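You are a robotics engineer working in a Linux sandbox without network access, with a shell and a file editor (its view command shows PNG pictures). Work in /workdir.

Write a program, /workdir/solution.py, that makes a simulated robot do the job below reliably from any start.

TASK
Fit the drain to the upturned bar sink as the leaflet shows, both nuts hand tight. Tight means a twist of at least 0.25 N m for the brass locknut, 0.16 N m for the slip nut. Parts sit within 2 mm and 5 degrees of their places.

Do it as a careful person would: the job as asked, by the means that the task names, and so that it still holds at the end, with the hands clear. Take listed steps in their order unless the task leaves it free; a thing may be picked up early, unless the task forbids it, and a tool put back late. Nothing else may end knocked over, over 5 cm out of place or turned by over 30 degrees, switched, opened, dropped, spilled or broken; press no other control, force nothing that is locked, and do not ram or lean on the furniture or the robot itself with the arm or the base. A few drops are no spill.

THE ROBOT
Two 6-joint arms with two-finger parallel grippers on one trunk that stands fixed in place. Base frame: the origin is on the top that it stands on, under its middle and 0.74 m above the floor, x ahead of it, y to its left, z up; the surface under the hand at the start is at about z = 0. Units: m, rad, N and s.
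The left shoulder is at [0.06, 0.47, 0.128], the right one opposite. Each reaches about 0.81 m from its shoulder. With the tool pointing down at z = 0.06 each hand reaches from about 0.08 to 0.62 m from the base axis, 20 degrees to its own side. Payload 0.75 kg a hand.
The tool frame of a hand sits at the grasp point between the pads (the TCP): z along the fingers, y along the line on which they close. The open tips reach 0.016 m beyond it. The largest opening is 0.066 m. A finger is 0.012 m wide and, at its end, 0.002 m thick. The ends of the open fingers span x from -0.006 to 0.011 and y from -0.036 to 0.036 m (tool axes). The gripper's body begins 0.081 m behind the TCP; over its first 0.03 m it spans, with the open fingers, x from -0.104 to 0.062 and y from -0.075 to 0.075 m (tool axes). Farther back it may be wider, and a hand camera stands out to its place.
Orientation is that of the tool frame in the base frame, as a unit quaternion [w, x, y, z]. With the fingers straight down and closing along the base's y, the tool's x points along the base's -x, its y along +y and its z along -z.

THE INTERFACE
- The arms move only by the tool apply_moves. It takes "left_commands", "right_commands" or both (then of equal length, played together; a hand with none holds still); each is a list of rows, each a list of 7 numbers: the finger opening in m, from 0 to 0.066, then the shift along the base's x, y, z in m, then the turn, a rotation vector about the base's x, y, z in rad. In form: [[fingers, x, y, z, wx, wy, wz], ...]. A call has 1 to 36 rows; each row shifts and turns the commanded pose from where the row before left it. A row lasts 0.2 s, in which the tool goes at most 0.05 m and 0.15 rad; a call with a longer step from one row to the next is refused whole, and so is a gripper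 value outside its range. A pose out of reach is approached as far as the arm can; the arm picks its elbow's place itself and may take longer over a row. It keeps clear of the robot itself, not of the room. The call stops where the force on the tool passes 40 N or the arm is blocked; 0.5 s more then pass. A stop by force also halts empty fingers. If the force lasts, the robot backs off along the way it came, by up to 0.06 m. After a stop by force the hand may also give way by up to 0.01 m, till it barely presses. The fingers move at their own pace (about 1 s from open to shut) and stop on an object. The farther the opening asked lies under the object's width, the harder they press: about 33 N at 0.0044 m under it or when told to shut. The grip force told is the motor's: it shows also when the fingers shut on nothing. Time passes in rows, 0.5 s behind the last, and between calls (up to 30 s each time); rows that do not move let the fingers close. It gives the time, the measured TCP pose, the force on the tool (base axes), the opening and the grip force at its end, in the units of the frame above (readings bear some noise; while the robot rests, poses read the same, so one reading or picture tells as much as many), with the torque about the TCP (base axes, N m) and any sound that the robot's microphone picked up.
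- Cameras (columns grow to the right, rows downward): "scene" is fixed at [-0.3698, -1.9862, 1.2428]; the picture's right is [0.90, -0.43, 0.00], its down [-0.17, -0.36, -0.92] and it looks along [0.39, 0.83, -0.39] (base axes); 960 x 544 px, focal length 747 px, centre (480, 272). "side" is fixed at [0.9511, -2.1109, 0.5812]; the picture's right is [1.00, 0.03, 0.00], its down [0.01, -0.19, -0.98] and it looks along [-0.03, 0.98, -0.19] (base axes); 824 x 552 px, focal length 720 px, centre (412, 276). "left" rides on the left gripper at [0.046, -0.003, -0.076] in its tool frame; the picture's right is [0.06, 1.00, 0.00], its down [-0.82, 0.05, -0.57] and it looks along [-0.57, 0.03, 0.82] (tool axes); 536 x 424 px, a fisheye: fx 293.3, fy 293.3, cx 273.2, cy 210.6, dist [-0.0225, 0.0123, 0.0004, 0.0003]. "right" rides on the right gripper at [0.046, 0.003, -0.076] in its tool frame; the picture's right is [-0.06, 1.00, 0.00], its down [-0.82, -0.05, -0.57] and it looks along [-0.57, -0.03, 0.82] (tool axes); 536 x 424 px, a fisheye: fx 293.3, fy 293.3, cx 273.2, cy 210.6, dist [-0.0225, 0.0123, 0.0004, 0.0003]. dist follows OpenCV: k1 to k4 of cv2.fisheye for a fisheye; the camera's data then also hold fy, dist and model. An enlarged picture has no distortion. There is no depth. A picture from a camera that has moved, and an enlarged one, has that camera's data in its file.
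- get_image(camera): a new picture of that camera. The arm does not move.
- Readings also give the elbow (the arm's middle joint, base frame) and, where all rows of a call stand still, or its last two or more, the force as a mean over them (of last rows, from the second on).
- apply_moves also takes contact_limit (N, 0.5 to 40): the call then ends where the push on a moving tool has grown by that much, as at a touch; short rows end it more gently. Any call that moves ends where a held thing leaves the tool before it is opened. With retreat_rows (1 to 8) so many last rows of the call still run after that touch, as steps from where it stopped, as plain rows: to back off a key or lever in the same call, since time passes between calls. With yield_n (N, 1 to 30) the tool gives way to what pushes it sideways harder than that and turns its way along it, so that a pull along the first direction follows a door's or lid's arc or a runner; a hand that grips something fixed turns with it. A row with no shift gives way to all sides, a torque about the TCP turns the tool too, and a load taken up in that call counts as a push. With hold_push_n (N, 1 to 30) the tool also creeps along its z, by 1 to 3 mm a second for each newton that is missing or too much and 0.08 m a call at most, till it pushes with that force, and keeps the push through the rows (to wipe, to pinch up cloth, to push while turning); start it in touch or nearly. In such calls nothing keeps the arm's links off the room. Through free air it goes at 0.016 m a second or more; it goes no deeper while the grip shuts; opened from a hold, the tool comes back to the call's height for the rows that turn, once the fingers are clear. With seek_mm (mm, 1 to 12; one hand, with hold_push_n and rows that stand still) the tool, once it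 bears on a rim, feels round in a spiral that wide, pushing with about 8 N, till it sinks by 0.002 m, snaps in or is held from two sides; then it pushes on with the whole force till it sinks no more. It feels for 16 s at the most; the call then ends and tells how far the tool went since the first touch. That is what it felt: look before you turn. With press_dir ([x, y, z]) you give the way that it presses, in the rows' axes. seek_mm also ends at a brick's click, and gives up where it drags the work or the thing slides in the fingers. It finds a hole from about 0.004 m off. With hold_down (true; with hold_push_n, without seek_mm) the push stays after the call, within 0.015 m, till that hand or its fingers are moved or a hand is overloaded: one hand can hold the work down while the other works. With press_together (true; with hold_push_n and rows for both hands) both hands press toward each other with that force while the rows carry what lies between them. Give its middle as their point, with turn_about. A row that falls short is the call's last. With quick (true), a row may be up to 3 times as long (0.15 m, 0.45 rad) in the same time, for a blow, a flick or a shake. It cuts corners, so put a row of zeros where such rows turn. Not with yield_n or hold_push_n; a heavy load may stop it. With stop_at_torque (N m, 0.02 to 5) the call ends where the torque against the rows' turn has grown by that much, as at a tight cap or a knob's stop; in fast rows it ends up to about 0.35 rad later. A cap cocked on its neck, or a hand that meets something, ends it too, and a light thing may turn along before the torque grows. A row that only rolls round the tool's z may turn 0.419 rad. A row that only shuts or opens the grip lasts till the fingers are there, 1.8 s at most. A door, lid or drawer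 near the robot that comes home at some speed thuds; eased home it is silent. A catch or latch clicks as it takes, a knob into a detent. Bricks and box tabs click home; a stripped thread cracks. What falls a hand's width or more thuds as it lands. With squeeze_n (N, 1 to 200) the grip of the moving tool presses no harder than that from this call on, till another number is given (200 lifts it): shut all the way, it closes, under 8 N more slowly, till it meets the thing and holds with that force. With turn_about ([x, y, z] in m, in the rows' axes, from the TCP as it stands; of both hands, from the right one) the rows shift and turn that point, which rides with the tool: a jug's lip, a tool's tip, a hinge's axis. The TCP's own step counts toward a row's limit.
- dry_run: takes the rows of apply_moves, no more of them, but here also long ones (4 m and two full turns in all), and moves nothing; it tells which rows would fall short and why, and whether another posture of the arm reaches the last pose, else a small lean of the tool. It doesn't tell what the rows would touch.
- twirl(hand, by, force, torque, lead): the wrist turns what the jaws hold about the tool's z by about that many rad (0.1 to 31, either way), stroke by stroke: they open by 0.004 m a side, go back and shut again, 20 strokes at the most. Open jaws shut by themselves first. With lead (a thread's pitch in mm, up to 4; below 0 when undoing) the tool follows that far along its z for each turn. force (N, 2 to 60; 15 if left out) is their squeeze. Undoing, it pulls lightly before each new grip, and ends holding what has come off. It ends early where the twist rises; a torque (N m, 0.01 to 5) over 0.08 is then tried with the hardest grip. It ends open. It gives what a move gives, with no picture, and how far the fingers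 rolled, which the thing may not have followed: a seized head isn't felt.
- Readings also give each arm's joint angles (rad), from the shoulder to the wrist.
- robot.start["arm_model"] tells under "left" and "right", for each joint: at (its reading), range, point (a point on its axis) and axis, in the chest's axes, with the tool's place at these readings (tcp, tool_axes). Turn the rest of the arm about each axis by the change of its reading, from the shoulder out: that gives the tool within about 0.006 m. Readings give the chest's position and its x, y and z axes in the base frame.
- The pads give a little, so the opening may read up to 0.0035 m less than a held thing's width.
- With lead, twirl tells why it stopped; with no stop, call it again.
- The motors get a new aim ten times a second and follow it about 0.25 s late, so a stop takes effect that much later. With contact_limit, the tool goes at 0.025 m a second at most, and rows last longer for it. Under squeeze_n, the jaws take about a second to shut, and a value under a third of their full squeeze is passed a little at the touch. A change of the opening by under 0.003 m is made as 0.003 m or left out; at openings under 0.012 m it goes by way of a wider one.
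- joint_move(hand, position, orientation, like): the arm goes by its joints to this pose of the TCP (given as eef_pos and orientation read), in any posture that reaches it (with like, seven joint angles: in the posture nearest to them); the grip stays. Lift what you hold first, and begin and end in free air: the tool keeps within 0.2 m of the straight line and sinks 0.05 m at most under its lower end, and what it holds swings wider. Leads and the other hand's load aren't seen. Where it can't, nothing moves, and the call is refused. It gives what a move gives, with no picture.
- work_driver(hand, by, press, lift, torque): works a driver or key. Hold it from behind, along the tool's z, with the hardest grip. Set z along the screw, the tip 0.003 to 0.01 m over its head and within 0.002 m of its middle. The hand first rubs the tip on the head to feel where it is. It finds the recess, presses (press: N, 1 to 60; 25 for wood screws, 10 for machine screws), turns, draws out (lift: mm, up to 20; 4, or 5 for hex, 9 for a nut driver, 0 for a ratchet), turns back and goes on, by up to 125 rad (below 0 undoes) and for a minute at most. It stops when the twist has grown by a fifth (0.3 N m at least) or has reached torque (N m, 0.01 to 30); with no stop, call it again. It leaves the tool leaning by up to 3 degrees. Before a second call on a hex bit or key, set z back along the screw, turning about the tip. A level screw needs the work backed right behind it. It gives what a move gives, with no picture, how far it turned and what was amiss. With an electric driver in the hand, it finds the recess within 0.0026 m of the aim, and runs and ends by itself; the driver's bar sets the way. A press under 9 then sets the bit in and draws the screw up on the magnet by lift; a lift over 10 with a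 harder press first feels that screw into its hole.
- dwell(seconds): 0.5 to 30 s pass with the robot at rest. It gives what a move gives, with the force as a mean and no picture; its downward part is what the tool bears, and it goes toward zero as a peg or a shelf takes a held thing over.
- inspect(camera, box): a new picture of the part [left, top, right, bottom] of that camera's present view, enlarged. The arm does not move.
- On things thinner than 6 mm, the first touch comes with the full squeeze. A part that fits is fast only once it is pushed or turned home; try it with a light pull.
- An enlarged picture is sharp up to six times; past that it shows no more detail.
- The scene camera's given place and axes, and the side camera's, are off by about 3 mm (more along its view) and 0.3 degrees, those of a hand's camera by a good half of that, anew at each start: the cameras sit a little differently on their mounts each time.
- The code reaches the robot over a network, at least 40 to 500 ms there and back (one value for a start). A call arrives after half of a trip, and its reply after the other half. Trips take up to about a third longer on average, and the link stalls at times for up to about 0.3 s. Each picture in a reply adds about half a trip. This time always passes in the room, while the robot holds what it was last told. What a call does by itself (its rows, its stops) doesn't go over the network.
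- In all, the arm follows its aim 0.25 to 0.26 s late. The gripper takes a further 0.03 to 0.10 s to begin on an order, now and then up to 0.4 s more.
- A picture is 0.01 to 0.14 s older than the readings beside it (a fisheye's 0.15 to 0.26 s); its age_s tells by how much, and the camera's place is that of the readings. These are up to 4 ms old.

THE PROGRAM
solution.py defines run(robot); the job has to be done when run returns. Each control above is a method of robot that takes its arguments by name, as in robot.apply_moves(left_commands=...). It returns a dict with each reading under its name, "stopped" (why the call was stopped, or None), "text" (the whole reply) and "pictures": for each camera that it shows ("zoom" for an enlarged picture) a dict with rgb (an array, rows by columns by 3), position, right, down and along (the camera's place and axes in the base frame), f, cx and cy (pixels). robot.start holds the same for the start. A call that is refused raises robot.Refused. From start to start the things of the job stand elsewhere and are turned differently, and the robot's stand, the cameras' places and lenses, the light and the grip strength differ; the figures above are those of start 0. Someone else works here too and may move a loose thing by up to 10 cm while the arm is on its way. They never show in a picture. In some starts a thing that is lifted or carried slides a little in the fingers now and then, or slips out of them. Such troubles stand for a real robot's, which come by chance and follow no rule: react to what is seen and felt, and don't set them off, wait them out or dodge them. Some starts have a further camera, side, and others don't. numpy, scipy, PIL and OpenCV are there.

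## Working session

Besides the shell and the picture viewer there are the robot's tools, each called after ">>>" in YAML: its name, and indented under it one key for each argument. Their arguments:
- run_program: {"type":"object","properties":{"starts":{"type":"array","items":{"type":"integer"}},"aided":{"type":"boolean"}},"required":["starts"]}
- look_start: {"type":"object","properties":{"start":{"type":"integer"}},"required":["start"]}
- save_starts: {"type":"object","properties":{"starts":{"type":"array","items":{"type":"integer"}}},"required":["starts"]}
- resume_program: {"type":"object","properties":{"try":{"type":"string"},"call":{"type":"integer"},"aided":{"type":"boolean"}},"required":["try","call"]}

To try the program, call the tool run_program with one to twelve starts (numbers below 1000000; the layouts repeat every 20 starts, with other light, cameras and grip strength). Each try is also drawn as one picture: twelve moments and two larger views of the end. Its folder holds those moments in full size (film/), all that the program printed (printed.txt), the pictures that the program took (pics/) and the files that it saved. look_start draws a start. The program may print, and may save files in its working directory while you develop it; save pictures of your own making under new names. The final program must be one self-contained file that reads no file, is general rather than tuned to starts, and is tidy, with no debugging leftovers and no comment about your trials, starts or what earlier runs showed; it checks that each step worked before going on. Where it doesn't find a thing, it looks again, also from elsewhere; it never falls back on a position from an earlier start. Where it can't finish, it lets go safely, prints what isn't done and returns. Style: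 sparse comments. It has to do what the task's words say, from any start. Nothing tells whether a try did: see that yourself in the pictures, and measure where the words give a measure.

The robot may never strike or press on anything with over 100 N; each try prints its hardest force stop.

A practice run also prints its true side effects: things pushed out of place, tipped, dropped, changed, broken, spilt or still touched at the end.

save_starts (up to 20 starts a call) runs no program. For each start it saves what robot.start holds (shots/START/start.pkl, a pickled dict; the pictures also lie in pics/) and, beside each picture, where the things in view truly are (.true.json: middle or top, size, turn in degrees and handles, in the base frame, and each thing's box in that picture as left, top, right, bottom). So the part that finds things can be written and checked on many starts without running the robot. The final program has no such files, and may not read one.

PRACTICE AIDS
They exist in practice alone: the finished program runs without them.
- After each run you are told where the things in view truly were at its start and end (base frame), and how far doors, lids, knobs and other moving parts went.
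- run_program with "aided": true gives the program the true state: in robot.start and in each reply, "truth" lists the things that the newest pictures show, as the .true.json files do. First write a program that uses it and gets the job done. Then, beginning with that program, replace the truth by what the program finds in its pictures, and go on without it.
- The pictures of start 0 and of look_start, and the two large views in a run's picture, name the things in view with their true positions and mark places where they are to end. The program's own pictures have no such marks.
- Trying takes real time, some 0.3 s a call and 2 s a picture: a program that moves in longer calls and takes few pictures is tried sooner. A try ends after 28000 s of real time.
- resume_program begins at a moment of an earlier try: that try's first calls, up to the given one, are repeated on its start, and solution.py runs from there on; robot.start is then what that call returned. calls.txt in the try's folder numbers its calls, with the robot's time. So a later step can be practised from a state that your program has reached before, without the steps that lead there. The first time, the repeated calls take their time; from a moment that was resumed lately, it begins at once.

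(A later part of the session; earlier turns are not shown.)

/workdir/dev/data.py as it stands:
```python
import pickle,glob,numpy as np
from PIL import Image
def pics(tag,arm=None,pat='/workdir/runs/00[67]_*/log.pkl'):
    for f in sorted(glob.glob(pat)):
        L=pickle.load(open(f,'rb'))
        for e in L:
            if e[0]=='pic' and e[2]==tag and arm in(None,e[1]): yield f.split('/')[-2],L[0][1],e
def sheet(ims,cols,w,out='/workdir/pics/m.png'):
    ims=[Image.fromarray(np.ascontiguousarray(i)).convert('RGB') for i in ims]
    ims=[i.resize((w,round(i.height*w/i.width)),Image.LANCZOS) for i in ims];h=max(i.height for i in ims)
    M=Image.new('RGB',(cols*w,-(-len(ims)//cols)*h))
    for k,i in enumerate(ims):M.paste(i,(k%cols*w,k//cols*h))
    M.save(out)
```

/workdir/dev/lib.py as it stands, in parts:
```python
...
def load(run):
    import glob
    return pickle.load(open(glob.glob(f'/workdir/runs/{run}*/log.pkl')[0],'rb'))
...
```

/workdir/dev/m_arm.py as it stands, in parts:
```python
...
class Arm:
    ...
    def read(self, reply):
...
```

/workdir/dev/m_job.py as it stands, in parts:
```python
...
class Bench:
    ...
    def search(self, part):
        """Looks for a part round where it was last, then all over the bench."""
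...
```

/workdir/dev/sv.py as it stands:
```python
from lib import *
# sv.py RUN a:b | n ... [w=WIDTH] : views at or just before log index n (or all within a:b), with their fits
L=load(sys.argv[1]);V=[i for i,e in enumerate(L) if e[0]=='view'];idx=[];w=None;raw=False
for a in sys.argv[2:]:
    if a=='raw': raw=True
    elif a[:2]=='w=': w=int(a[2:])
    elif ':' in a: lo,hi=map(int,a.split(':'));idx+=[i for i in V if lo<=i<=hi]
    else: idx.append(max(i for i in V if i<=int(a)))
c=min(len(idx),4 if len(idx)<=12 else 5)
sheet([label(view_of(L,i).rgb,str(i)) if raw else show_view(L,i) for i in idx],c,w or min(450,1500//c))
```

View /workdir/pics/m.png

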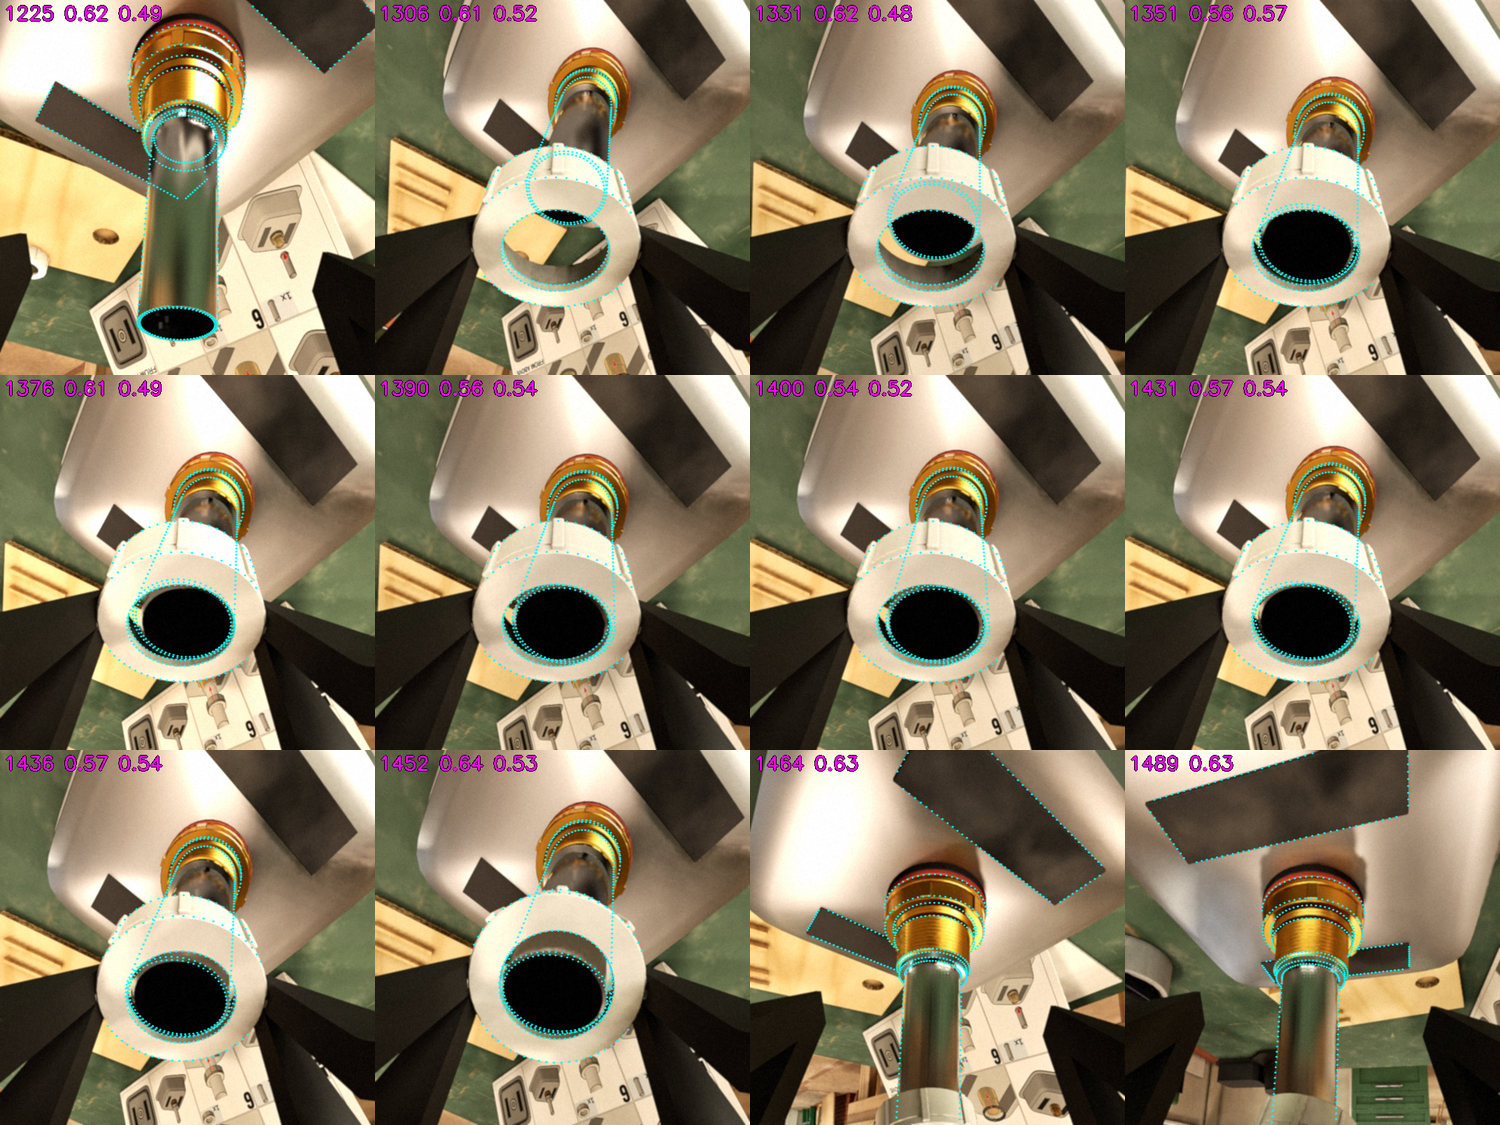

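```bash
cd /workdir/dev; grep -n -A28 "SNAP wash_on" ../runs/059_start14/trace.txt | cut -c1-200; cat jt.py | head -30
```

```text
98:[178 L397 193s] SNAP wash_on 178
99-[178 L397 193s] plan locknut 1.15 left 28.65 0.17
100-[178 L397 193s] relay 0.36 0.27 [358.  -82.1  23.8]
101-[183 L406 202s]   sight 0.69 [392.8 -45.8  22.9] 0.70 err (array([ 5.8, -1.8, -2. ]), 0) F [-6.1 -9.1  0.3]
102-[185 L410 204s]   sight 0.65 [392.9 -45.7  22.5] 1.01 err (array([ 5.8, -1.6, -2.4]), 0) F [-3.  -2.1  2.5]
103-[187 L414 205s]   sight 0.63 [392.8 -45.2  22. ] 1.09 err (array([ 5.7, -1.2, -2.9]), 0) F [0.5 1.3 3.7]
104-[191 L418 210s]   down [1.1 0.4 0.4] [-0.2 -0.1  2.7]
105-[192 L421 210s]   sight 0.63 [393.2 -45.5  22.4] 0.89 err (array([ 6.1, -1.5, -2.5]), 0) F [-0.2 -0.1  2.7]
106-[192 L421 210s]   off [-1.4 -0.9 -0.6] [1.5 0.4 0.8]
107-[195 L426 213s]   held 0.69 [1.9 0.1 5.9] [-11.1   1.4] 57.70
108-[200 L431 221s]   down [0.3 0.5 0.7] [-1.5 -1.   4.4]
109-[207 L442 234s]   sight 0.70 [360.1 -85.5  24.5] 0.24 err (array([ 8.1, -3.5, -0.4]), 0) F [-3.6  6.4  1.3]
110-[209 L446 235s]   sight 0.69 [360.4 -85.4  24.4] 0.25 err (array([ 8.4, -3.4, -0.5]), 0) F [-8.1 15.3 -0.9]
111-[211 L450 237s]   sight 0.70 [360.1 -85.5  24.4] 0.25 err (array([ 8.1, -3.5, -0.5]), 0) F [ 1.5 -3.1  3.5]
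112-[216 L455 242s]   down [-0.4  0.1 -0.8] [-4.1  6.3 -0.1]
113-[217 L458 242s]   sight 0.69 [360.  -85.5  24.4] 0.21 err (array([ 8. , -3.5, -0.5]), 0) F [-4.1  6.3 -0.1]
114-[217 L458 242s]   off [1.4 0.  0.7] [-0.5  1.  -1.1]
115-[219 L460 246s] STOP stopped in row 6 (left hand): the held thing left the tool; the commanded pose is now the measured one
116-[219 L460 246s] FAILED the left arm was stopped in row 6 (left hand): the held thing left the tool; the commanded pose is now the measured one
117-[226 L471 258s] spot locknut 0.82 0.63 0.97 [358.4 -80.9  22.2] 0.28 err (array([ 6.3, -0.9, -2.7]), 0)
118-[226 L471 258s] plan locknut 0.42 left 17.19 -61.58
119-[231 L480 268s]   sight 0.70 [360.2 -84.3  24.2] 0.23 err (array([ 8.2, -4.4, -0.7]), 0) F [-6.  12.9  0.7]
120-[233 L484 269s]   sight 0.71 [360.1 -84.3  24.3] 0.22 err (array([ 8.1, -4.4, -0.6]), 0) F [-6.7 13.9 -0.9]
121-[235 L488 270s]   sight 0.70 [359.8 -84.2  24.5] 0.24 err (array([ 7.8, -4.3, -0.4]), 0) F [ 1.7 -1.5  3.9]
122-[238 L491 274s]   down [-0.  -0.3  1.3] [ 1.8 -3.5  2.6]
123-[239 L494 274s]   sight 0.70 [360.  -84.1  24. ] 0.20 err (array([ 8. , -4.1, -0.9]), 0) F [ 1.8 -3.5  2.6]
124-[239 L494 274s]   off [ 0.5  0.3 -0.8] [-0.1  0.7  0.6]
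125-[242 L499 277s]   held 0.76 [ 2.2 -0.3  6.5] [-17.6  -1.5] 57.70
126-[244 L503 281s]   held 0.71 [ 2.3 -0.3  6.3] [-17.6  -1.6] 57.70
from lib import *
class Fake:
    def __init__(s,k): s.start=pickle.load(open(f'/workdir/shots/{k%20}/start.pkl','rb'))
def joint_log(run,name):
    L=load(run);k=int(run.split('start')[1]);A=Arm(Fake(k),name);out=[];n=0;C=None
    for i,e in enumerate(L):
        if e[0]!='call': continue
        n+=1
        if e[1]!='apply_moves': continue
        r=e[3];A.read(r);rows=e[2].get(name+'_commands')
        if C is None: C=A.forward(A.aim)[0] if r["time_s"]<10 else A.pose.copy()
        if rows is None: continue
        for w in rows: C=frame(turn(w[4:])@C[:3,:3],C[:3,3]+w[1:4])
        if r['stopped']: C=A.pose
        aim=A.solve(C,A.q)
        if aim is not None: out.append((n,len(rows),aim,A.q.copy(),A.force.copy(),A.pose.copy(),A.forward(A.q)[1].T@np.r_[A.force,A.torque]))
    return A,out
if __name__=='__main__':
    A,o=joint_log(sys.argv[1],sys.argv[2]);lo,hi=map(int,sys.argv[3:5]);np.set_printoptions(precision=0,formatter={'float':lambda x:f'{x:5.0f}'})
    for a,b in zip(o,o[1:]):
        if lo<=b[0]<=hi: print(b[0],b[1],'daim',(b[2]-a[2])*1e3,'dq',(b[3]-a[3])*1e3,'lag',(b[2]-b[3])*1e3,'F',b[4])
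```

```bash
cd /workdir/dev; grep -n -E "plan|relay|SNAP|spot|board" ../runs/059_start14/trace.txt | head -24| cut -c1-200; python3 - <<'E'
from lib import *
L=load('059_start14')
V=[i for i,e in enumerate(L[:410]) if e[0]=='view'];print(V)
E
```

```text
25:[39 L81 48s] spot gasket 0.97 0.79 0.97 [274.8 -73.4  21.9] 0.41 err (array([ 5.8, -1.4, -2.6]), 0)
26:[40 L85 48s] spot washer 0.89 0.79 0.98 [ 275.3 -169.6   19.5] 0.80 err (array([ 6.3, -1.6, -3.2]), 0)
27:[41 L89 48s] spot locknut 0.81 0.64 0.97 [392.9 -44.8  21.7] 0.97 err (array([ 5.9, -0.7, -3.2]), 0)
28:[42 L93 48s] spot tailpiece 0.49 0.42 0.00 [ 446.4 -122.9  113.5] 0.67 err (array([ 4.5, -2.3,  1.5]), 0)
29:[43 L97 48s] spot tailpiece 0.46 0.12 0.00 [ 91.8 -67.9 119.5] 1.27 err (array([-349.6,   51.1,    7.5]), 0)
30:[44 L101 48s] spot tailpiece 0.43 0.16 0.00 [ 90.6 -36.2 121. ] 0.90 err (array([-351.8,   84.6,    9. ]), 0)
31:[45 L105 48s] spot slip nut 0.91 0.66 0.97 [ 454.1 -209.9   28.7] 1.26 err (array([ 5.9, -0.9, -2.5]), 0)
32:[45 L106 48s] board 0.87 [ 358.1 -122.1   11.9] [  -0.2    0.4 -179.7]
33:[48 L113 55s] spot tailpiece 0.58 0.50 0.00 [ 448.7 -121.8  108.8] 0.32 err (array([ 6.5, -1.6, -3.2]), 0)
34:[49 L117 55s] spot tailpiece 0.44 0.25 0.00 [ 484.6 -102.5  121.7] 2.12 err (array([41.5, 19.2,  9.7]), 0)
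35:[50 L121 55s] spot tailpiece 0.40 0.31 0.00 [ 298.4 -114.   139.3] 1.92 err (array([-145.3,    6.4,   27.3]), 0)
36:[53 L128 59s] spot tailpiece 0.60 0.37 0.00 [ 441.2 -126.3  120.2] 1.21 err (array([-0.1, -5.4,  8.2]), 0)
37:[54 L132 59s] spot tailpiece 0.45 0.19 0.00 [ 398.5 -214.7  117.2] 7.08 err (array([-44.2, -88.1,   5.6]), 0)
38:[55 L136 59s] spot tailpiece 0.44 0.11 0.00 [ 79.4 -77.  120.8] 1.04 err (array([-363.5,   42.7,    8.8]), 0)
39:[58 L143 63s] spot tailpiece 0.73 0.33 0.00 [ 444.9 -123.8  110.8] 1.38 err (array([ 3.8, -2.8, -1.1]), 0)
40:[61 L150 66s] spot tailpiece 0.66 0.46 0.00 [ 448.6 -122.8  108.2] 0.21 err (array([ 6.4, -2.7, -3.8]), 0)
41:[61 L150 66s] SNAP prep 61
42:[61 L150 66s] plan gasket 0.14 left 5.73 -91.37
53:[83 L193 92s] SNAP gask_over 83
57:[88 L207 96s] SNAP gask_down 88
60:[95 L228 103s] SNAP gask_on 95
61:[95 L228 103s] plan washer 1.32 right 45.84 20.00
62:[95 L228 103s] relay 0.73 0.13 [ 358.1 -122.1   13.5]
81:[146 L312 170s] SNAP wash_over 146
[0, 1, 3, 7, 11, 14, 22, 25, 29, 32, 36, 39, 43, 46, 55, 58, 62, 65, 69, 72, 76, 79, 83, 87, 91, 95, 99, 103, 108, 111, 115, 119, 123, 126, 130, 134, 138, 141, 145, 148, 154, 157, 161, 165, 171, 176, 180, 183, 186, 189, 194, 199, 204, 212, 215, 218, 232, 235, 239, 243, 250, 255, 268, 271, 275, 279, 290, 295, 299, 302, 305, 308, 313, 318, 323, 328, 333, 338, 343, 348, 353, 358, 363, 368, 373, 381, 384, 387, 401, 404, 408]
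```

```bash
cd /workdir/dev; python3 sv.py 059_start14 76 91 111 126 141 148 387 401 w=375
```

```text
(no output)
```

View /workdir/pics/m.png

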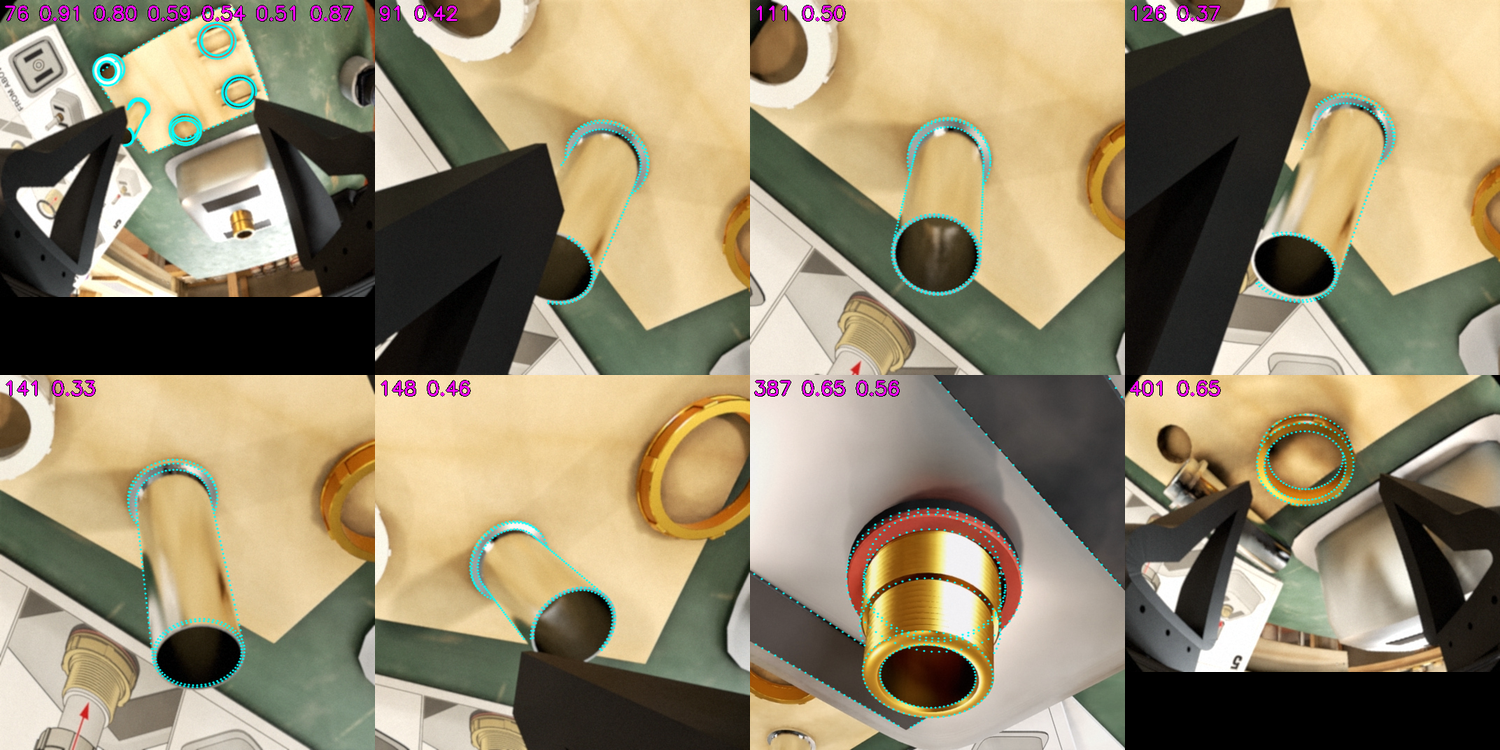

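```bash
cd /workdir/dev; cat > ins.py <<'E'
import re,glob,sys
for r in sorted(sum((glob.glob(f'/workdir/runs/{a}*') for a in sys.argv[1:]),[])):
    T=open(r+'/trace.txt').read().split('\n')
    def seg(a,b):
        i=[k for k,l in enumerate(T) if 'SNAP '+a in l];j=[k for k,l in enumerate(T) if 'SNAP '+b in l]
        return T[i[0]:j[0]] if i and j else []
    o=r.split('/')[-1].ljust(12)
    for a,b in (('lock_tight','tail_down'),('tail_on','slip_down')):
        s=seg(a,b)
        if not s: continue
        h=[l for l in s if ' held ' in l];si=[float(l.split()[4]) for l in s if ' sight ' in l];rel=[l for l in s if ' rel ' in l]
        sup=[re.search(r'\] ([\d.]+) ([\d.]+) H',l).groups() for l in rel]
        o+=f" | {b[:4]} lean {re.findall(r'\[([^]]*)\]',h[-1])[2].split()[0]:>5} sight {min(si):.2f} held {min(float(x[0]) for x in sup):.2f} tgt {min(float(x[1]) for x in sup):.2f} n {len(rel):2d} IN {[l.split('IN?')[1].split()[-1].strip(']') for l in s if 'IN?' in l]} tilt {re.findall(r'\[([^]]*)\]',rel[-1])[2]}"
    print(o.replace("'",""))
E
python3 ins.py 051 057 058 059
```

```text
051_start1   | tail lean -30.5 sight 0.60 held 0.63 tgt 0.59 n 11 IN [-4.9] tilt -6.8  2.4 | slip lean -34.2 sight 0.71 held 0.52 tgt 0.58 n 13 IN [-14.3] tilt -9.6  2.3
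051_start2   | tail lean -28.4 sight 0.60 held 0.72 tgt 0.58 n 12 IN [-4.4] tilt -7.  3. | slip lean -33.7 sight 0.67 held 0.56 tgt 0.61 n 23 IN [-0.7, -0.9, -14.9] tilt -8.1  1.6
051_start3   | tail lean -34.1 sight 0.63 held 0.60 tgt 0.59 n 13 IN [-5.4] tilt 4.8 4.6 | slip lean -34.4 sight 0.05 held 0.52 tgt 0.64 n 11 IN [-14.7] tilt 5.5 5.7
051_start5   | tail lean -30.9 sight 0.60 held 0.63 tgt 0.56 n  8 IN [-6.1] tilt 5.6 4.4 | slip lean -11.4 sight 0.61 held 0.46 tgt 0.66 n 14 IN [-13.5] tilt 6.6 2.7
051_start6   | tail lean -39.8 sight 0.21 held 0.66 tgt 0.61 n 15 IN [0.8, ] tilt -5.8  2.  | slip lean -17.5 sight 0.11 held 0.39 tgt 0.56 n 18 IN [-13.3] tilt 7.4 2. 
051_start7   | tail lean -39.2 sight 0.19 held 0.65 tgt 0.60 n 10 IN [-6.1] tilt 2.9 6.6 | slip lean  -5.6 sight 0.68 held 0.55 tgt 0.64 n 13 IN [-15.1] tilt 7.2 3.8
057_start1   | tail lean -28.4 sight 0.62 held 0.72 tgt 0.53 n 12 IN [-5.6] tilt -7.1  0.8 | slip lean  -34. sight 0.72 held 0.59 tgt 0.59 n 24 IN [-3.5, -14.6] tilt -8.   1.5
057_start2   | tail lean -29.2 sight 0.63 held 0.73 tgt 0.54 n 18 IN [3.3, -6.2] tilt -6.5  0.9 | slip lean  -34. sight 0.66 held 0.54 tgt 0.61 n 11 IN [-13.3] tilt -8.4  3.2
057_start6   | tail lean -39.2 sight 0.48 held 0.54 tgt 0.54 n 10 IN [-6.1] tilt 5.8 6.8 | slip lean  -5.8 sight 0.67 held 0.54 tgt 0.47 n  9 IN [] tilt 7.1 3.7
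058_start10  | tail lean -39.4 sight 0.55 held 0.66 tgt 0.67 n  9 IN [] tilt -7.3  2.9 | slip lean -34.8 sight 0.65 held 0.49 tgt 0.63 n 12 IN [-13.1] tilt 6.5 3.8
058_start11  | tail lean -28.5 sight 0.68 held 0.76 tgt 0.58 n 10 IN [-6.5] tilt -6.5  2.  | slip lean -34.1 sight 0.65 held 0.57 tgt 0.67 n 15 IN [-14.4] tilt -6.4  3.5
058_start12  | tail lean -38.9 sight 0.63 held 0.64 tgt 0.57 n 24 IN [-4.8] tilt 7. 5. | slip lean  -5.9 sight 0.65 held 0.57 tgt 0.59 n 13 IN [] tilt 10.2 -2.5
058_start4   | tail lean -17.4 sight 0.64 held 0.76 tgt 0.55 n 24 IN [-1.8, -7.4] tilt -7.5  1.  | slip lean  -28. sight 0.74 held 0.55 tgt 0.72 n 11 IN [-13.9] tilt -6.3  6.9
058_start8   | tail lean -29.1 sight 0.47 held 0.72 tgt 0.61 n 10 IN [-6.2] tilt -5.2  4.2 | slip lean -33.3 sight 0.67 held 0.56 tgt 0.57 n 19 IN [-18.7] tilt -5.5  7.2
058_start9   | tail lean -38.6 sight 0.54 held 0.62 tgt 0.53 n 10 IN [-5.3] tilt 6.6 6.2 | slip lean -11.5 sight 0.72 held 0.43 tgt 0.66 n 12 IN [-14.5] tilt 7.3 1.4
059_start13  | tail lean -44.5 sight 0.62 held 0.57 tgt 0.57 n 12 IN [-6.2] tilt 2.6 8.6 | slip lean -11.1 sight 0.75 held 0.54 tgt 0.71 n 12 IN [-14.2] tilt 6.  5.1
059_start14 
059_start15  | tail lean -30.2 sight 0.58 held 0.58 tgt 0.53 n 11 IN [-6.3] tilt 5.  4.6 | slip lean   0.3 sight 0.71 held 0.58 tgt 0.51 n 27 IN [-0.7, -3.9, -14.3] tilt 1.7 5.7
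059_start16  | tail lean -30.3 sight 0.65 held 0.64 tgt 0.59 n 11 IN [-5.8] tilt 4.4 4.4 | slip lean  -6.1 sight 0.73 held 0.41 tgt 0.60 n 13 IN [] tilt  9.4 -0.3
059_start17  | tail lean -39.3 sight 0.63 held 0.71 tgt 0.66 n 11 IN [-6.1] tilt -7.4  3.4 | slip lean -34.4 sight 0.07 held 0.52 tgt 0.66 n 13 IN [-14.7] tilt 6.8 7. 
059_start18  | tail lean -39.8 sight 0.62 held 0.57 tgt 0.53 n 23 IN [-4.6] tilt 5.4 5.9 | slip lean  -5.4 sight 0.73 held 0.51 tgt 0.56 n 26 IN [-1.3, , -13.1] tilt 8.6 2.2
059_start19  | tail lean  -40. sight 0.60 held 0.66 tgt 0.55 n 11 IN [-5.9] tilt 5.3 6.8 | slip lean -28.2 sight 0.08 held 0.47 tgt 0.65 n 12 IN [-13.8] tilt 5.7 2.8
059_start20  | tail lean -27.4 sight 0.61 held 0.73 tgt 0.61 n 14 IN [-5.3] tilt -5.8  4.  | slip lean  -34. sight 0.64 held 0.56 tgt 0.68 n 18 IN [-0.9, -13.9] tilt -6.4  6.2
059_start23  | tail lean -38.3 sight 0.51 held 0.54 tgt 0.56 n 10 IN [-4.8] tilt 6.5 6.5 | slip lean -12.6 sight 0.67 held 0.52 tgt 0.44 n 30 IN [0.2, -1.4, -4.5] tilt -8.6 20.7
059_start25  | tail lean -29.4 sight 0.57 held 0.60 tgt 0.52 n 11 IN [-6.2] tilt 5.2 3.2 | slip lean -11.4 sight 0.70 held 0.35 tgt 0.47 n 11 IN [-14.7] tilt  9.8 -2.7
059_start26  | tail lean -39.6 sight 0.67 held 0.57 tgt 0.56 n 11 IN [] tilt 4.7 7.7 | slip lean   -6. sight 0.74 held 0.56 tgt 0.61 n 27 IN [-1.5, -1.7, -14.4] tilt 2.1 6.2
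059_start27  | tail lean -38.9 sight 0.69 held 0.61 tgt 0.58 n 13 IN [-5.2] tilt 5.8 6.6 | slip lean  -6.1 sight 0.57 held 0.46 tgt 0.55 n 13 IN [-13.1] tilt 6.8 2.1
```

```bash
cd /workdir/runs; grep -l "left the tool" */trace.txt */printed.txt 2>/dev/null; for f in $(grep -l "left the tool" 0[345]*/trace.txt); do echo == $f; grep -B3 -A2 "STOP.*left the tool" $f | cut -c1-170; done; echo; for f in 05[1789]*/trace.txt; do grep -H "is not where it was" $f | head -1 | cut -c1-120; done
```

```text
036_start23/trace.txt
036_start5/trace.txt
058_start10/trace.txt
058_start8/trace.txt
059_start14/trace.txt
059_start23/trace.txt
036_start23/printed.txt
036_start5/printed.txt
058_start10/printed.txt
058_start8/printed.txt
059_start14/printed.txt
059_start23/printed.txt
== 036_start23/trace.txt
[86 L191 117s]   sight 0.59 [ 211.4 -194.8   22.2] 0.65 err (array([-1.6,  4.2, -0.6]), 0) F [-0.2 -0.8  4. ]
[86 L191 117s]   off [-0.   0.7  0.7] [ 0.1  0.8 -0.5]
[89 L196 121s]   held 0.55 [ 2.6 -0.1 13.6] [-39.7  -0.1] 57.30
[90 L197 128s] STOP stopped in row 22 (right hand): the held thing left the tool; the commanded pose is now the measured one
[90 L197 128s] FAILED the right arm was stopped in row 22 (right hand): the held thing left the tool; the commanded pose is now the measured one
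[92 L199 131s] FAILED the washer has slipped out
== 036_start5/trace.txt
[106 L261 146s]   rel [-0.1 -0.3  8.7] [ -1.5 -11.5] 0.71 0.61 H [ 2.1 -0.1  9.6] S [201.9 142.3 150.1] [-1.3  0.2] F [1.7 8.9 2.6]
[108 L266 148s]   rel [0.3 0.2 6.5] [ -1.6 -11.8] 0.74 0.63 H [ 2.  -0.2  9.7] S [202.1 142.3 150.1] [-1.3  0.3] F [2.1 9.5 3.7]
[110 L272 150s]   rel [0.9 0.8 0.9] [ -0.7 -19.1] 0.60 0.58 H [ 2.2 -0.4  9.9] S [202.1 143.7 147.8] [-1.1  0.4] F [ -3.4 -15.8  -0.8]
[111 L273 153s] STOP stopped in row 3 (right hand): the held thing left the tool; the commanded pose is now the measured one
[111 L273 153s] FAILED the right arm was stopped in row 3 (right hand): the held thing left the tool; the commanded pose is now the measured one
[112 L274 156s] FAILED the washer sits badly in the fingers
== 058_start10/trace.txt
[137 L316 169s]   sight 0.75 [ 372.5 -121.8   24.2] 0.05 err (array([ 5.5,  0.2, -0.7]), 0) F [-0.9 -0.2  2.7]
[137 L316 169s]   off [-0.3  0.9 -0.6] [-0.3  0.9  0.7]
[140 L321 172s]   held 0.76 [ 2.4 -0.1  7.5] [-33.6  -0.1] 57.10
[141 L322 176s] STOP stopped in row 6 (right hand): the held thing left the tool; the commanded pose is now the measured one
[141 L322 176s] FAILED the right arm was stopped in row 6 (right hand): the held thing left the tool; the commanded pose is now the measured one
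[147 L332 183s] spot locknut 0.91 0.74 0.98 [ 384.3 -132.9   22.9] 0.19 err (array([ 6.3,  3.1, -2. ]), 0)
== 058_start8/trace.txt
[183 L424 255s]   down [-0.1 -0.7  0.7] [ 0.4 -0.5  3.5]
[184 L432 255s]   sight 0.60 [ 368.  -271.7   16.6] 17.34 err (array([-3.2, -9.3, -4. ]), 16) F [ 0.4 -0.5  3.5]
[184 L432 255s]   off [-0.7 -0.9 -1.1] [-0.3 -1.   1.2]
[186 L434 260s] STOP stopped in row 6 (right hand): the held thing left the tool; the commanded pose is now the measured one
[186 L434 260s] FAILED the right arm was stopped in row 6 (right hand): the held thing left the tool; the commanded pose is now the measured one
[192 L449 269s] spot locknut 0.54 0.73 0.83 [ 367.6 -275.7   14.9] 15.71 err (array([-3.4, -9.5, -4.7]), 16)
== 059_start14/trace.txt
[216 L455 242s]   down [-0.4  0.1 -0.8] [-4.1  6.3 -0.1]
[217 L458 242s]   sight 0.69 [360.  -85.5  24.4] 0.21 err (array([ 8. , -3.5, -0.5]), 0) F [-4.1  6.3 -0.1]
[217 L458 242s]   off [1.4 0.  0.7] [-0.5  1.  -1.1]
[219 L460 246s] STOP stopped in row 6 (left hand): the held thing left the tool; the commanded pose is now the measured one
[219 L460 246s] FAILED the left arm was stopped in row 6 (left hand): the held thing left the tool; the commanded pose is now the measured one
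[226 L471 258s] spot locknut 0.82 0.63 0.97 [358.4 -80.9  22.2] 0.28 err (array([ 6.3, -0.9, -2.7]), 0)
== 059_start23/trace.txt
[321 L722 408s]   down [-0.1 -0.9  1.1] [ 2.4 -1.9  7.3]
[322 L725 408s]   sight 0.69 [309.5 -81.7  25.4] 0.26 err (array([-1.5,  0.3,  0.5]), 0) F [ 2.4 -1.9  7.3]
[322 L725 408s]   off [-1.2 -1.9 -1.3] [-1.1 -1.8  1.6]
[325 L728 414s] STOP stopped in row 6 (left hand): the held thing left the tool; the commanded pose is now the measured one
[325 L728 414s] FAILED the left arm was stopped in row 6 (left hand): the held thing left the tool; the commanded pose is now the measured one
[332 L739 428s] spot locknut 0.93 0.76 0.99 [310.7 -80.8  22.3] 0.05 err (array([ 1.7,  3.2, -2.6]), 0)

051_start3/trace.txt:[302 L660 410s] FAILED the slip nut is not where it was
051_start6/trace.txt:[401 L895 407s] FAILED the tailpiece is not where it was
051_start7/trace.txt:[261 L577 306s] FAILED the tailpiece is not where it was
057_start6/trace.txt:[165 L385 182s] FAILED the locknut is not where it was
059_start14/trace.txt:[422 L879 546s] FAILED the tailpiece is not where it was
059_start17/trace.txt:[325 L682 460s] FAILED the slip nut is not where it was
059_start19/trace.txt:[576 L1233 860s] FAILED the slip nut is not where it was
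059_start23/trace.txt:[300 L689 371s] FAILED the locknut is not where it was
059_start25/trace.txt:[128 L337 145s] FAILED the locknut is not where it was
```

```bash
cd /workdir/dev; cat > slide.py <<'E'
import re,glob,sys,numpy as np
for r in sorted(sum((glob.glob(f'/workdir/runs/{a}*') for a in sys.argv[1:]),[])):
    o=r.split('/')[-1].ljust(12);part=None;last=None
    for l in open(r+'/trace.txt').read().split('\n')[:600]:
        m=re.search(r'\] plan (\w+)',l)
        if m: part=m[1][:4]
        if ' off ' in l: last=None
        if ' held ' in l and 'STOP' not in l and 'FAIL' not in l:
            b=re.findall(r'\[([^]]*)\]',l);v=np.array([float(x) for x in (b[1]+' '+b[2]).split()])
            if last is not None and (np.abs(v-last)[:3].max()>1.2 or np.abs(v-last)[3:].max()>3): o+=f' {part}{np.round(v-last,1)}'
            last=v
    print(o)
E
python3 slide.py 051 057 058 059
```

```text
051_start1  
051_start2  
051_start3  
051_start5   tail[ 0.9  1.8 -0.6  0.6  1.1]
051_start6  
051_start7  
057_start1  
057_start2   tail[-2.3  0.   1.9 -1.8 -0.1]
057_start6   tail[ 0.6 -0.5  3.4  0.4 -0.3]
058_start10 
058_start11  tail[ 1.2 -0.3 -0.8  0.9 -0.1]
058_start12  wash[ 0.4 -0.3 -1.2  0.2  0.8]
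058_start4   wash[ 1.3 -0.1 -0.2  0.3  0.1] tail[ 0.4 -0.1  2.7 -0.3  0. ] slip[ 1.3 -0.1 -0.7 -0.4 -0.3]
058_start8   tail[ 1.6 -0.2 -0.7  1.1 -0.2]
058_start9  
059_start13  tail[ 0.  -1.   2.1 -0.1 -0.6]
059_start14 
059_start15  tail[ 1.1  1.6 -0.6  0.9  1.1]
059_start16  tail[-0.4  1.4  0.8 -0.3  1. ]
059_start17  wash[ 2.4 -0.1  2.9  2.8  0.5] lock[ 1.8 -0.1  2.8 -2.   0.2]
059_start18  tail[ 1.3 -0.4 -0.3  0.8 -0.2]
059_start19  tail[-0.2  0.1  2.7 -0.2  0.1]
059_start20  slip[ 2.4 -0.3 -1.3  0.1 -0.4]
059_start23  wash[ 1.3 -0.1  0.4  6.7  1.2] lock[ 1.8  0.1  7.8 -0.7  0.3] tail[ 0.7 -2.2  1.6  0.6 -1.3]
059_start25 
059_start26 
059_start27 
```

```bash
cd /workdir/runs; sed -n '/SNAP gask_over/,/SNAP gask_on/p' 059_start19/trace.txt | grep -v "^.*\] sink" | cut -c1-200 | sed 's/  H .*S /S /' | head -75
```

```text
[65 L141 102s] SNAP gask_over 65
[66 L145 102s]   rel [ 2.6  1.5 19.9] [-0.2 -0.1] 0.78 0.86 H [ 1.9 27.2  9.6] S [307.  136.9 150.1] [ 0.2 -0.3] F [ 2.3 -0.7  4.7]
[68 L150 105s]   rel [ 0.2  0.2 18.2] [0.4 0.1] 0.75 0.88 H [ 1.9 27.2  9.5] S [306.9 137.1 150.3] [ 0.2 -0.4] F [ 1.8 -2.3  4.3]
[70 L155 107s]   rel [ 0.5 -0.5 13.4] [0.3 0.4] 0.72 0.89 H [ 1.9 27.2  9.6] S [307.  137.1 150.3] [ 0.2 -0.4] F [ 3.1 -2.6  3.7]
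[72 L160 109s]   rel [-0.4  1.   7.6] [-0. -0.] 0.76 0.85 H [ 1.9 27.4 10. ] S [306.8 137.  150.1] [ 0.2 -0.4] F [ 3.6 -4.3  4.3]
[74 L165 111s]   rel [-0.4  1.1  7.1] [-0.3 -0.4] 0.78 0.86 H [ 1.8 27.4 10.3] S [306.9 137.  150.2] [ 0.2 -0.4] F [-2.5  1.8 -0.6]
[76 L170 113s]   rel [1.  1.4 7.2] [-0.7 -0.7] 0.76 0.86 H [ 1.8 27.5 10.3] S [306.8 137.  150.2] [ 0.2 -0.3] F [0.1 0.5 0.7]
[78 L175 115s]   rel [ 0.4 -0.3  6.8] [-0.6 -0.5] 0.79 0.87 H [ 1.8 27.5 10.4] S [306.7 136.8 150.2] [ 0.2 -0.4] F [-1.4  1.9 -1.1]
[78 L175 115s] SNAP gask_down 78
[85 L196 125s]   on drain gasket 0.64 0.80 [ -0.4  -2.6 -28.2] [-18.1 -10.4] [31.5 22.  17.3 22.5 22.  21.5 63.  64.2] ([0.301, 0.139, 0.122], [0.107, 0.137], 22)
[91 L208 134s]   rel [-1.5  0.9 12.4] [-0.   0.2]  0.75 H [ 0.  0. 16.] S [307.1 136.6 150.2] [ 0.3 -0.3] F [ 1.6 -0.9  4.4]
[93 L212 137s]   rel [-1.4  0.4 -6. ] [-0.4  0.4]  0.75 H [ 0.  0. 16.] S [307.1 136.6 149.9] [ 0.2 -0.2] F [ 1.4 -4.1  3.9]
[94 L215 137s]   rel [-1.5  0.5 -6.2] [-0.4  0.4]  0.75 H [ 0.  0. 16.] S [307.1 136.6 149.9] [ 0.3 -0.3] F [ 1.4 -4.1  3.9]
[96 L219 140s]   rel [ 0.6  0.7 -8.2] [-0.   0.3]  0.73 H [ 0.  0. 16.] S [307.2 136.7 149.9] [ 0.2 -0.3] F [ 1.5 -2.5  4.1]
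[98 L223 141s]   rel [  0.1   0.3 -11.8] [-0.1  0. ]  0.75 H [ 0.  0. 16.] S [306.9 136.7 150. ] [ 0.2 -0.2] F [ 2.3 -3.5  3.4]
[100 L227 144s]   rel [  0.3   0.1 -14.1] [ 0.  -0.1]  0.76 H [ 0.  0. 16.] S [307.1 136.9 150. ] [ 0.2 -0.2] F [ 1.8 -2.6  3.3]
[100 L227 144s]     ring ([0.301, 0.139, 0.122], [0.107, 0.137], 22)
[102 L231 146s]   rel [  1.5  -0.3 -17.8] [ 0.3 -0.5]  0.76 H [ 0.  0. 16.] S [307.1 137.  150. ] [ 0.2 -0.2] F [ 3.1 -3.3  3.8]
[102 L231 146s]     ring ([0.301, 0.139, 0.123], [0.111, 0.136], 17)
[104 L235 148s]   rel [  1.5   0.6 -21.2] [ 0.3 -0.4]  0.75 H [ 0.  0. 16.] S [307.2 136.8 149.8] [ 0.2 -0.2] F [ 4.1 -0.9  4.8]
[104 L235 148s]     ring ([0.3, 0.139, 0.13], [0.126, 0.133], 2)
[106 L239 150s]   rel [  0.5   0.2 -26.1] [ 0.1 -0.8]  0.77 H [ 0.  0. 16.] S [307.2 137.  150. ] [ 0.1 -0.2] F [ 4.2 -2.7  5.2]
[106 L239 150s]     ring ([0.299, 0.139, 0.127], [0.119, 0.135], 8)
[108 L243 153s]   rel [  0.8   0.1 -28.3] [ 0.2 -1. ]  0.76 H [ 0.  0. 16.] S [307.1 136.9 150. ] [ 0.2 -0.2] F [ 3.7 -2.2  5.2]
[108 L243 153s]     ring ([0.299, 0.139, 0.126], [0.117, 0.136], 11)
[110 L247 155s]   rel [  1.7   0.1 -31.8] [ 0.6 -1.2]  0.78 H [ 0.  0. 16.] S [307.1 136.9 149.7] [ 0.1 -0.2] F [ 5.4 -2.   4.8]
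[110 L247 155s]     ring ([0.3, 0.139, 0.125], [0.112, 0.138], 15)
[112 L251 157s]   rel [  1.8  -0.2 -32.9] [ 0.9 -1.6]  0.78 H [ 0.  0. 16.] S [307.2 137.2 150.1] [ 0.1 -0.2] F [ 8.9 -4.1 14.8]
[112 L251 157s]     ring ([0.3, 0.139, 0.124], [0.11, 0.139], 17)
[119 L272 166s]   on drain gasket 0.25 0.41 [ -0.1  -0.9 -25.7] [10.5 31.3] [16.2 21.6 18.1 19.1 25.1 15.3 15.5 24. ] ([0.291, 0.137, 0.142], [0.118, 0.166], 32)
[123 L290 171s]   on drain gasket 0.36 0.72 [  1.5   0.2 -16.9] [-4.7 -8.7] [18.7 31.2 36.2 32.3 28.2 28.7 23.8 31.3] ([0.291, 0.137, 0.142], [0.118, 0.166], 32)
[129 L302 181s]   rel [-0.2 -0.  11.5] [0.  0.3]  0.65 H [ 0.  0. 16.] S [299.  135.7 149.7] [0.4 0. ] F [ 1.4 -0.5  3.3]
[131 L306 184s]   rel [-0.4  0.4 -1.3] [0.1 0.1]  0.71 H [ 0.  0. 16.] S [299.1 135.7 149.8] [ 0.3 -0.1] F [ 1.1 -1.2  4.6]
[132 L309 184s]   rel [-0.4  0.5 -1.6] [0.  0.1]  0.73 H [ 0.  0. 16.] S [299.1 135.6 149.9] [ 0.3 -0.1] F [ 1.1 -1.2  4.6]
[134 L313 187s]   rel [ 1.5  0.6 -9.1] [ 0.2 -0.2]  0.73 H [ 0.  0. 16.] S [299.1 135.7 149.9] [ 0.3 -0.2] F [ 3.1 -1.5  3.1]
[136 L317 189s]   rel [ -0.8   0.3 -10.6] [-0.4 -0.3]  0.76 H [ 0.  0. 16.] S [299.  135.5 150. ] [ 0.3 -0.2] F [ 3.1 -2.7  2.7]
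[138 L321 191s]   rel [ -1.    0.4 -11. ] [-0.5 -0.2]  0.76 H [ 0.  0. 16.] S [298.9 135.6 150.2] [ 0.2 -0.2] F [-1.4  1.9  0.4]
[140 L325 192s]   rel [ -0.4  -0.3 -11.3] [-0.3 -0.5]  0.76 H [ 0.  0. 16.] S [298.8 135.4 150. ] [ 0.3 -0.2] F [ 1.2 -0.5  2.4]
[142 L329 195s]   rel [  0.1   0.1 -14.4] [-0.  -0.5]  0.76 H [ 0.  0. 16.] S [298.8 135.5 149.7] [ 0.3 -0.2] F [ 2.6 -2.6  3.7]
[142 L329 195s]     ring ([0.295, 0.136, 0.122], [0.103, 0.141], 23)
[144 L333 197s]   rel [  1.1   1.4 -18. ] [ 0.4 -0.5]  0.76 H [ 0.  0. 16.] S [298.8 135.9 148.8] [ 0.3 -0.1] F [ 3.2 -3.7 12.2]
[144 L333 197s]     ring ([0.294, 0.136, 0.122], [0.105, 0.139], 21)
[146 L337 199s]   rel [  1.9   1.2 -22.1] [ 0.5 -0.9]  0.73 H [ 0.  0. 16.] S [299.2 135.4 149.6] [ 0.2 -0.2] F [ 3.6 -2.6  9. ]
[146 L337 199s]     ring ([0.294, 0.136, 0.126], [0.112, 0.139], 17)
[148 L341 202s]   rel [  2.    1.1 -22.6] [ 0.8 -1.6]  0.73 H [ 0.  0. 16.] S [299.1 135.6 150. ] [ 0.3 -0.2] F [ 5.2 -2.3 14.9]
[148 L341 202s]     ring ([0.294, 0.136, 0.125], [0.112, 0.139], 17)
[150 L345 204s]   rel [  1.    1.4 -27. ] [ 0.5 -1.9]  0.73 H [ 0.  0. 16.] S [298.9 135.6 149.7] [ 0.3 -0.2] F [ 4.  -0.5  7.6]
[150 L345 204s]     ring ([0.294, 0.136, 0.123], [0.106, 0.14], 20)
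[152 L349 206s]   rel [  0.3   1.2 -31.1] [ 0.  -2.4]  0.75 H [ 0.  0. 16.] S [298.9 135.8 149.7] [ 0.3 -0.4] F [ 4.6  0.  11.2]
[152 L349 206s]     ring ([0.294, 0.136, 0.122], [0.103, 0.14], 22)
[154 L353 208s]   rel [  0.4   1.1 -31.6] [ 0.3 -2.8]  0.75 H [ 0.  0. 16.] S [298.8 135.8 149.8] [ 0.2 -0.4] F [ 3.9  3.9 17.9]
[154 L353 208s]     ring ([0.294, 0.136, 0.122], [0.103, 0.14], 22)
[161 L374 217s]   on drain gasket 0.45 0.72 [ -0.   -0.6 -24.4] [  1.8 -21.6] [22.1 20.7 33.9 20.  18.3 28.8 19.9 45. ] ([0.294, 0.136, 0.122], [0.103, 0.14], 22)
[167 L386 228s]   rel [0.4 1.4 6.2] [-0.4  0.6]  0.72 H [ 0.  0. 16.] S [298.1 136.4 149.9] [ 0.3 -0. ] F [ 1.5 -2.7  4.4]
[169 L390 230s]   rel [-1.1 -0.3 -3.4] [-0.3  0.3]  0.73 H [ 0.  0. 16.] S [298.2 136.3 149.8] [0.2 0.1] F [ 5.9 -6.7  1.2]
[170 L393 230s]   rel [-1.3 -0.2 -3.3] [-0.2  0.3]  0.72 H [ 0.  0. 16.] S [298.2 136.2 149.7] [0.2 0.1] F [ 5.9 -6.7  1.2]
[172 L397 233s]   rel [-0.2 -0.2 -9.1] [0.2 0.1]  0.71 H [ 0.  0. 16.] S [298.4 136.3 149.8] [0.2 0.1] F [ 5.9 -9.4  2.4]
[174 L401 235s]   rel [ -0.5   0.5 -12.1] [0.2 0.1]  0.75 H [ 0.  0. 16.] S [298.2 136.3 149.7] [0.2 0.1] F [ 6.1 -8.4  2.1]
[174 L401 235s]     ring ([0.294, 0.136, 0.122], [0.103, 0.14], 22)
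[176 L405 237s]   rel [  0.8   0.  -14.9] [ 0.7 -0.3]  0.74 H [ 0.  0. 16.] S [298.1 136.2 149.9] [0.2 0. ] F [ 6.3 -6.5  2.4]
[176 L405 237s]     ring ([0.294, 0.136, 0.122], [0.103, 0.14], 22)
[178 L409 240s]   rel [  0.6   1.  -18.2] [ 0.8 -0.4]  0.76 H [ 0.  0. 16.] S [298.1 136.4 149.7] [ 0.2 -0. ] F [ 6.5 -5.5  3.4]
[178 L409 240s]     ring ([0.294, 0.135, 0.127], [0.118, 0.135], 8)
[180 L413 242s]   rel [  0.3   1.3 -21.2] [ 0.9 -0.8]  0.76 H [ 0.  0. 16.] S [298.1 136.5 149.7] [ 0.2 -0.1] F [ 5.2 -4.9  5.2]
[180 L413 242s]     ring ([0.294, 0.135, 0.128], [0.122, 0.134], 5)
[182 L417 244s]   rel [ -0.5   0.4 -25. ] [ 0.8 -1.3]  0.80 H [ 0.  0. 16.] S [298.  136.4 149.6] [ 0.2 -0.2] F [ 5.9 -5.2  2.8]
[182 L417 244s]     ring ([0.293, 0.134, 0.127], [0.118, 0.136], 9)
[184 L421 246s]   rel [ -0.8  -0.  -28.9] [ 0.9 -1.7]  0.76 H [ 0.  0. 16.] S [298.  136.4 149.7] [ 0.2 -0.3] F [ 5.3 -5.7  1.7]
[184 L421 246s]     ring ([0.294, 0.136, 0.122], [0.104, 0.141], 23)
[186 L425 248s]   rel [  0.9  -0.5 -30.4] [ 1.5 -2. ]  0.79 H [ 0.  0. 16.] S [297.9 136.  149.6] [ 0.2 -0.2] F [ 4.  -4.9  2.4]
[186 L425 248s]     ring ([0.294, 0.136, 0.123], [0.106, 0.14], 21)
[188 L429 251s]   rel [  0.5  -0.  -34.7] [ 1.6 -2.2]  0.77 H [ 0.  0. 16.] S [297.9 136.5 149.7] [ 0.2 -0.2] F [ 5.3 -5.5  3.1]
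[188 L429 251s]     ring ([0.294, 0.136, 0.122], [0.103, 0.14], 22)
[195 L450 259s]   on drain gasket 0.61 0.98 [  1.   -3.3 -28.1] [  1.6 -20.3] [21.8 22.7 60.4 18.  24.1 31.  20.2 60.9] ([0.294, 0.136, 0.122], [0.103, 0.14], 22)
[201 L462 269s]   rel [-1.3 -0.2 11. ] [-0.3  0.1]  0.73 H [ 0.  0. 16.] S [298.4 136.4 149.8] [0.3 0.1] F [ 1.2 -2.9  4.8]
```

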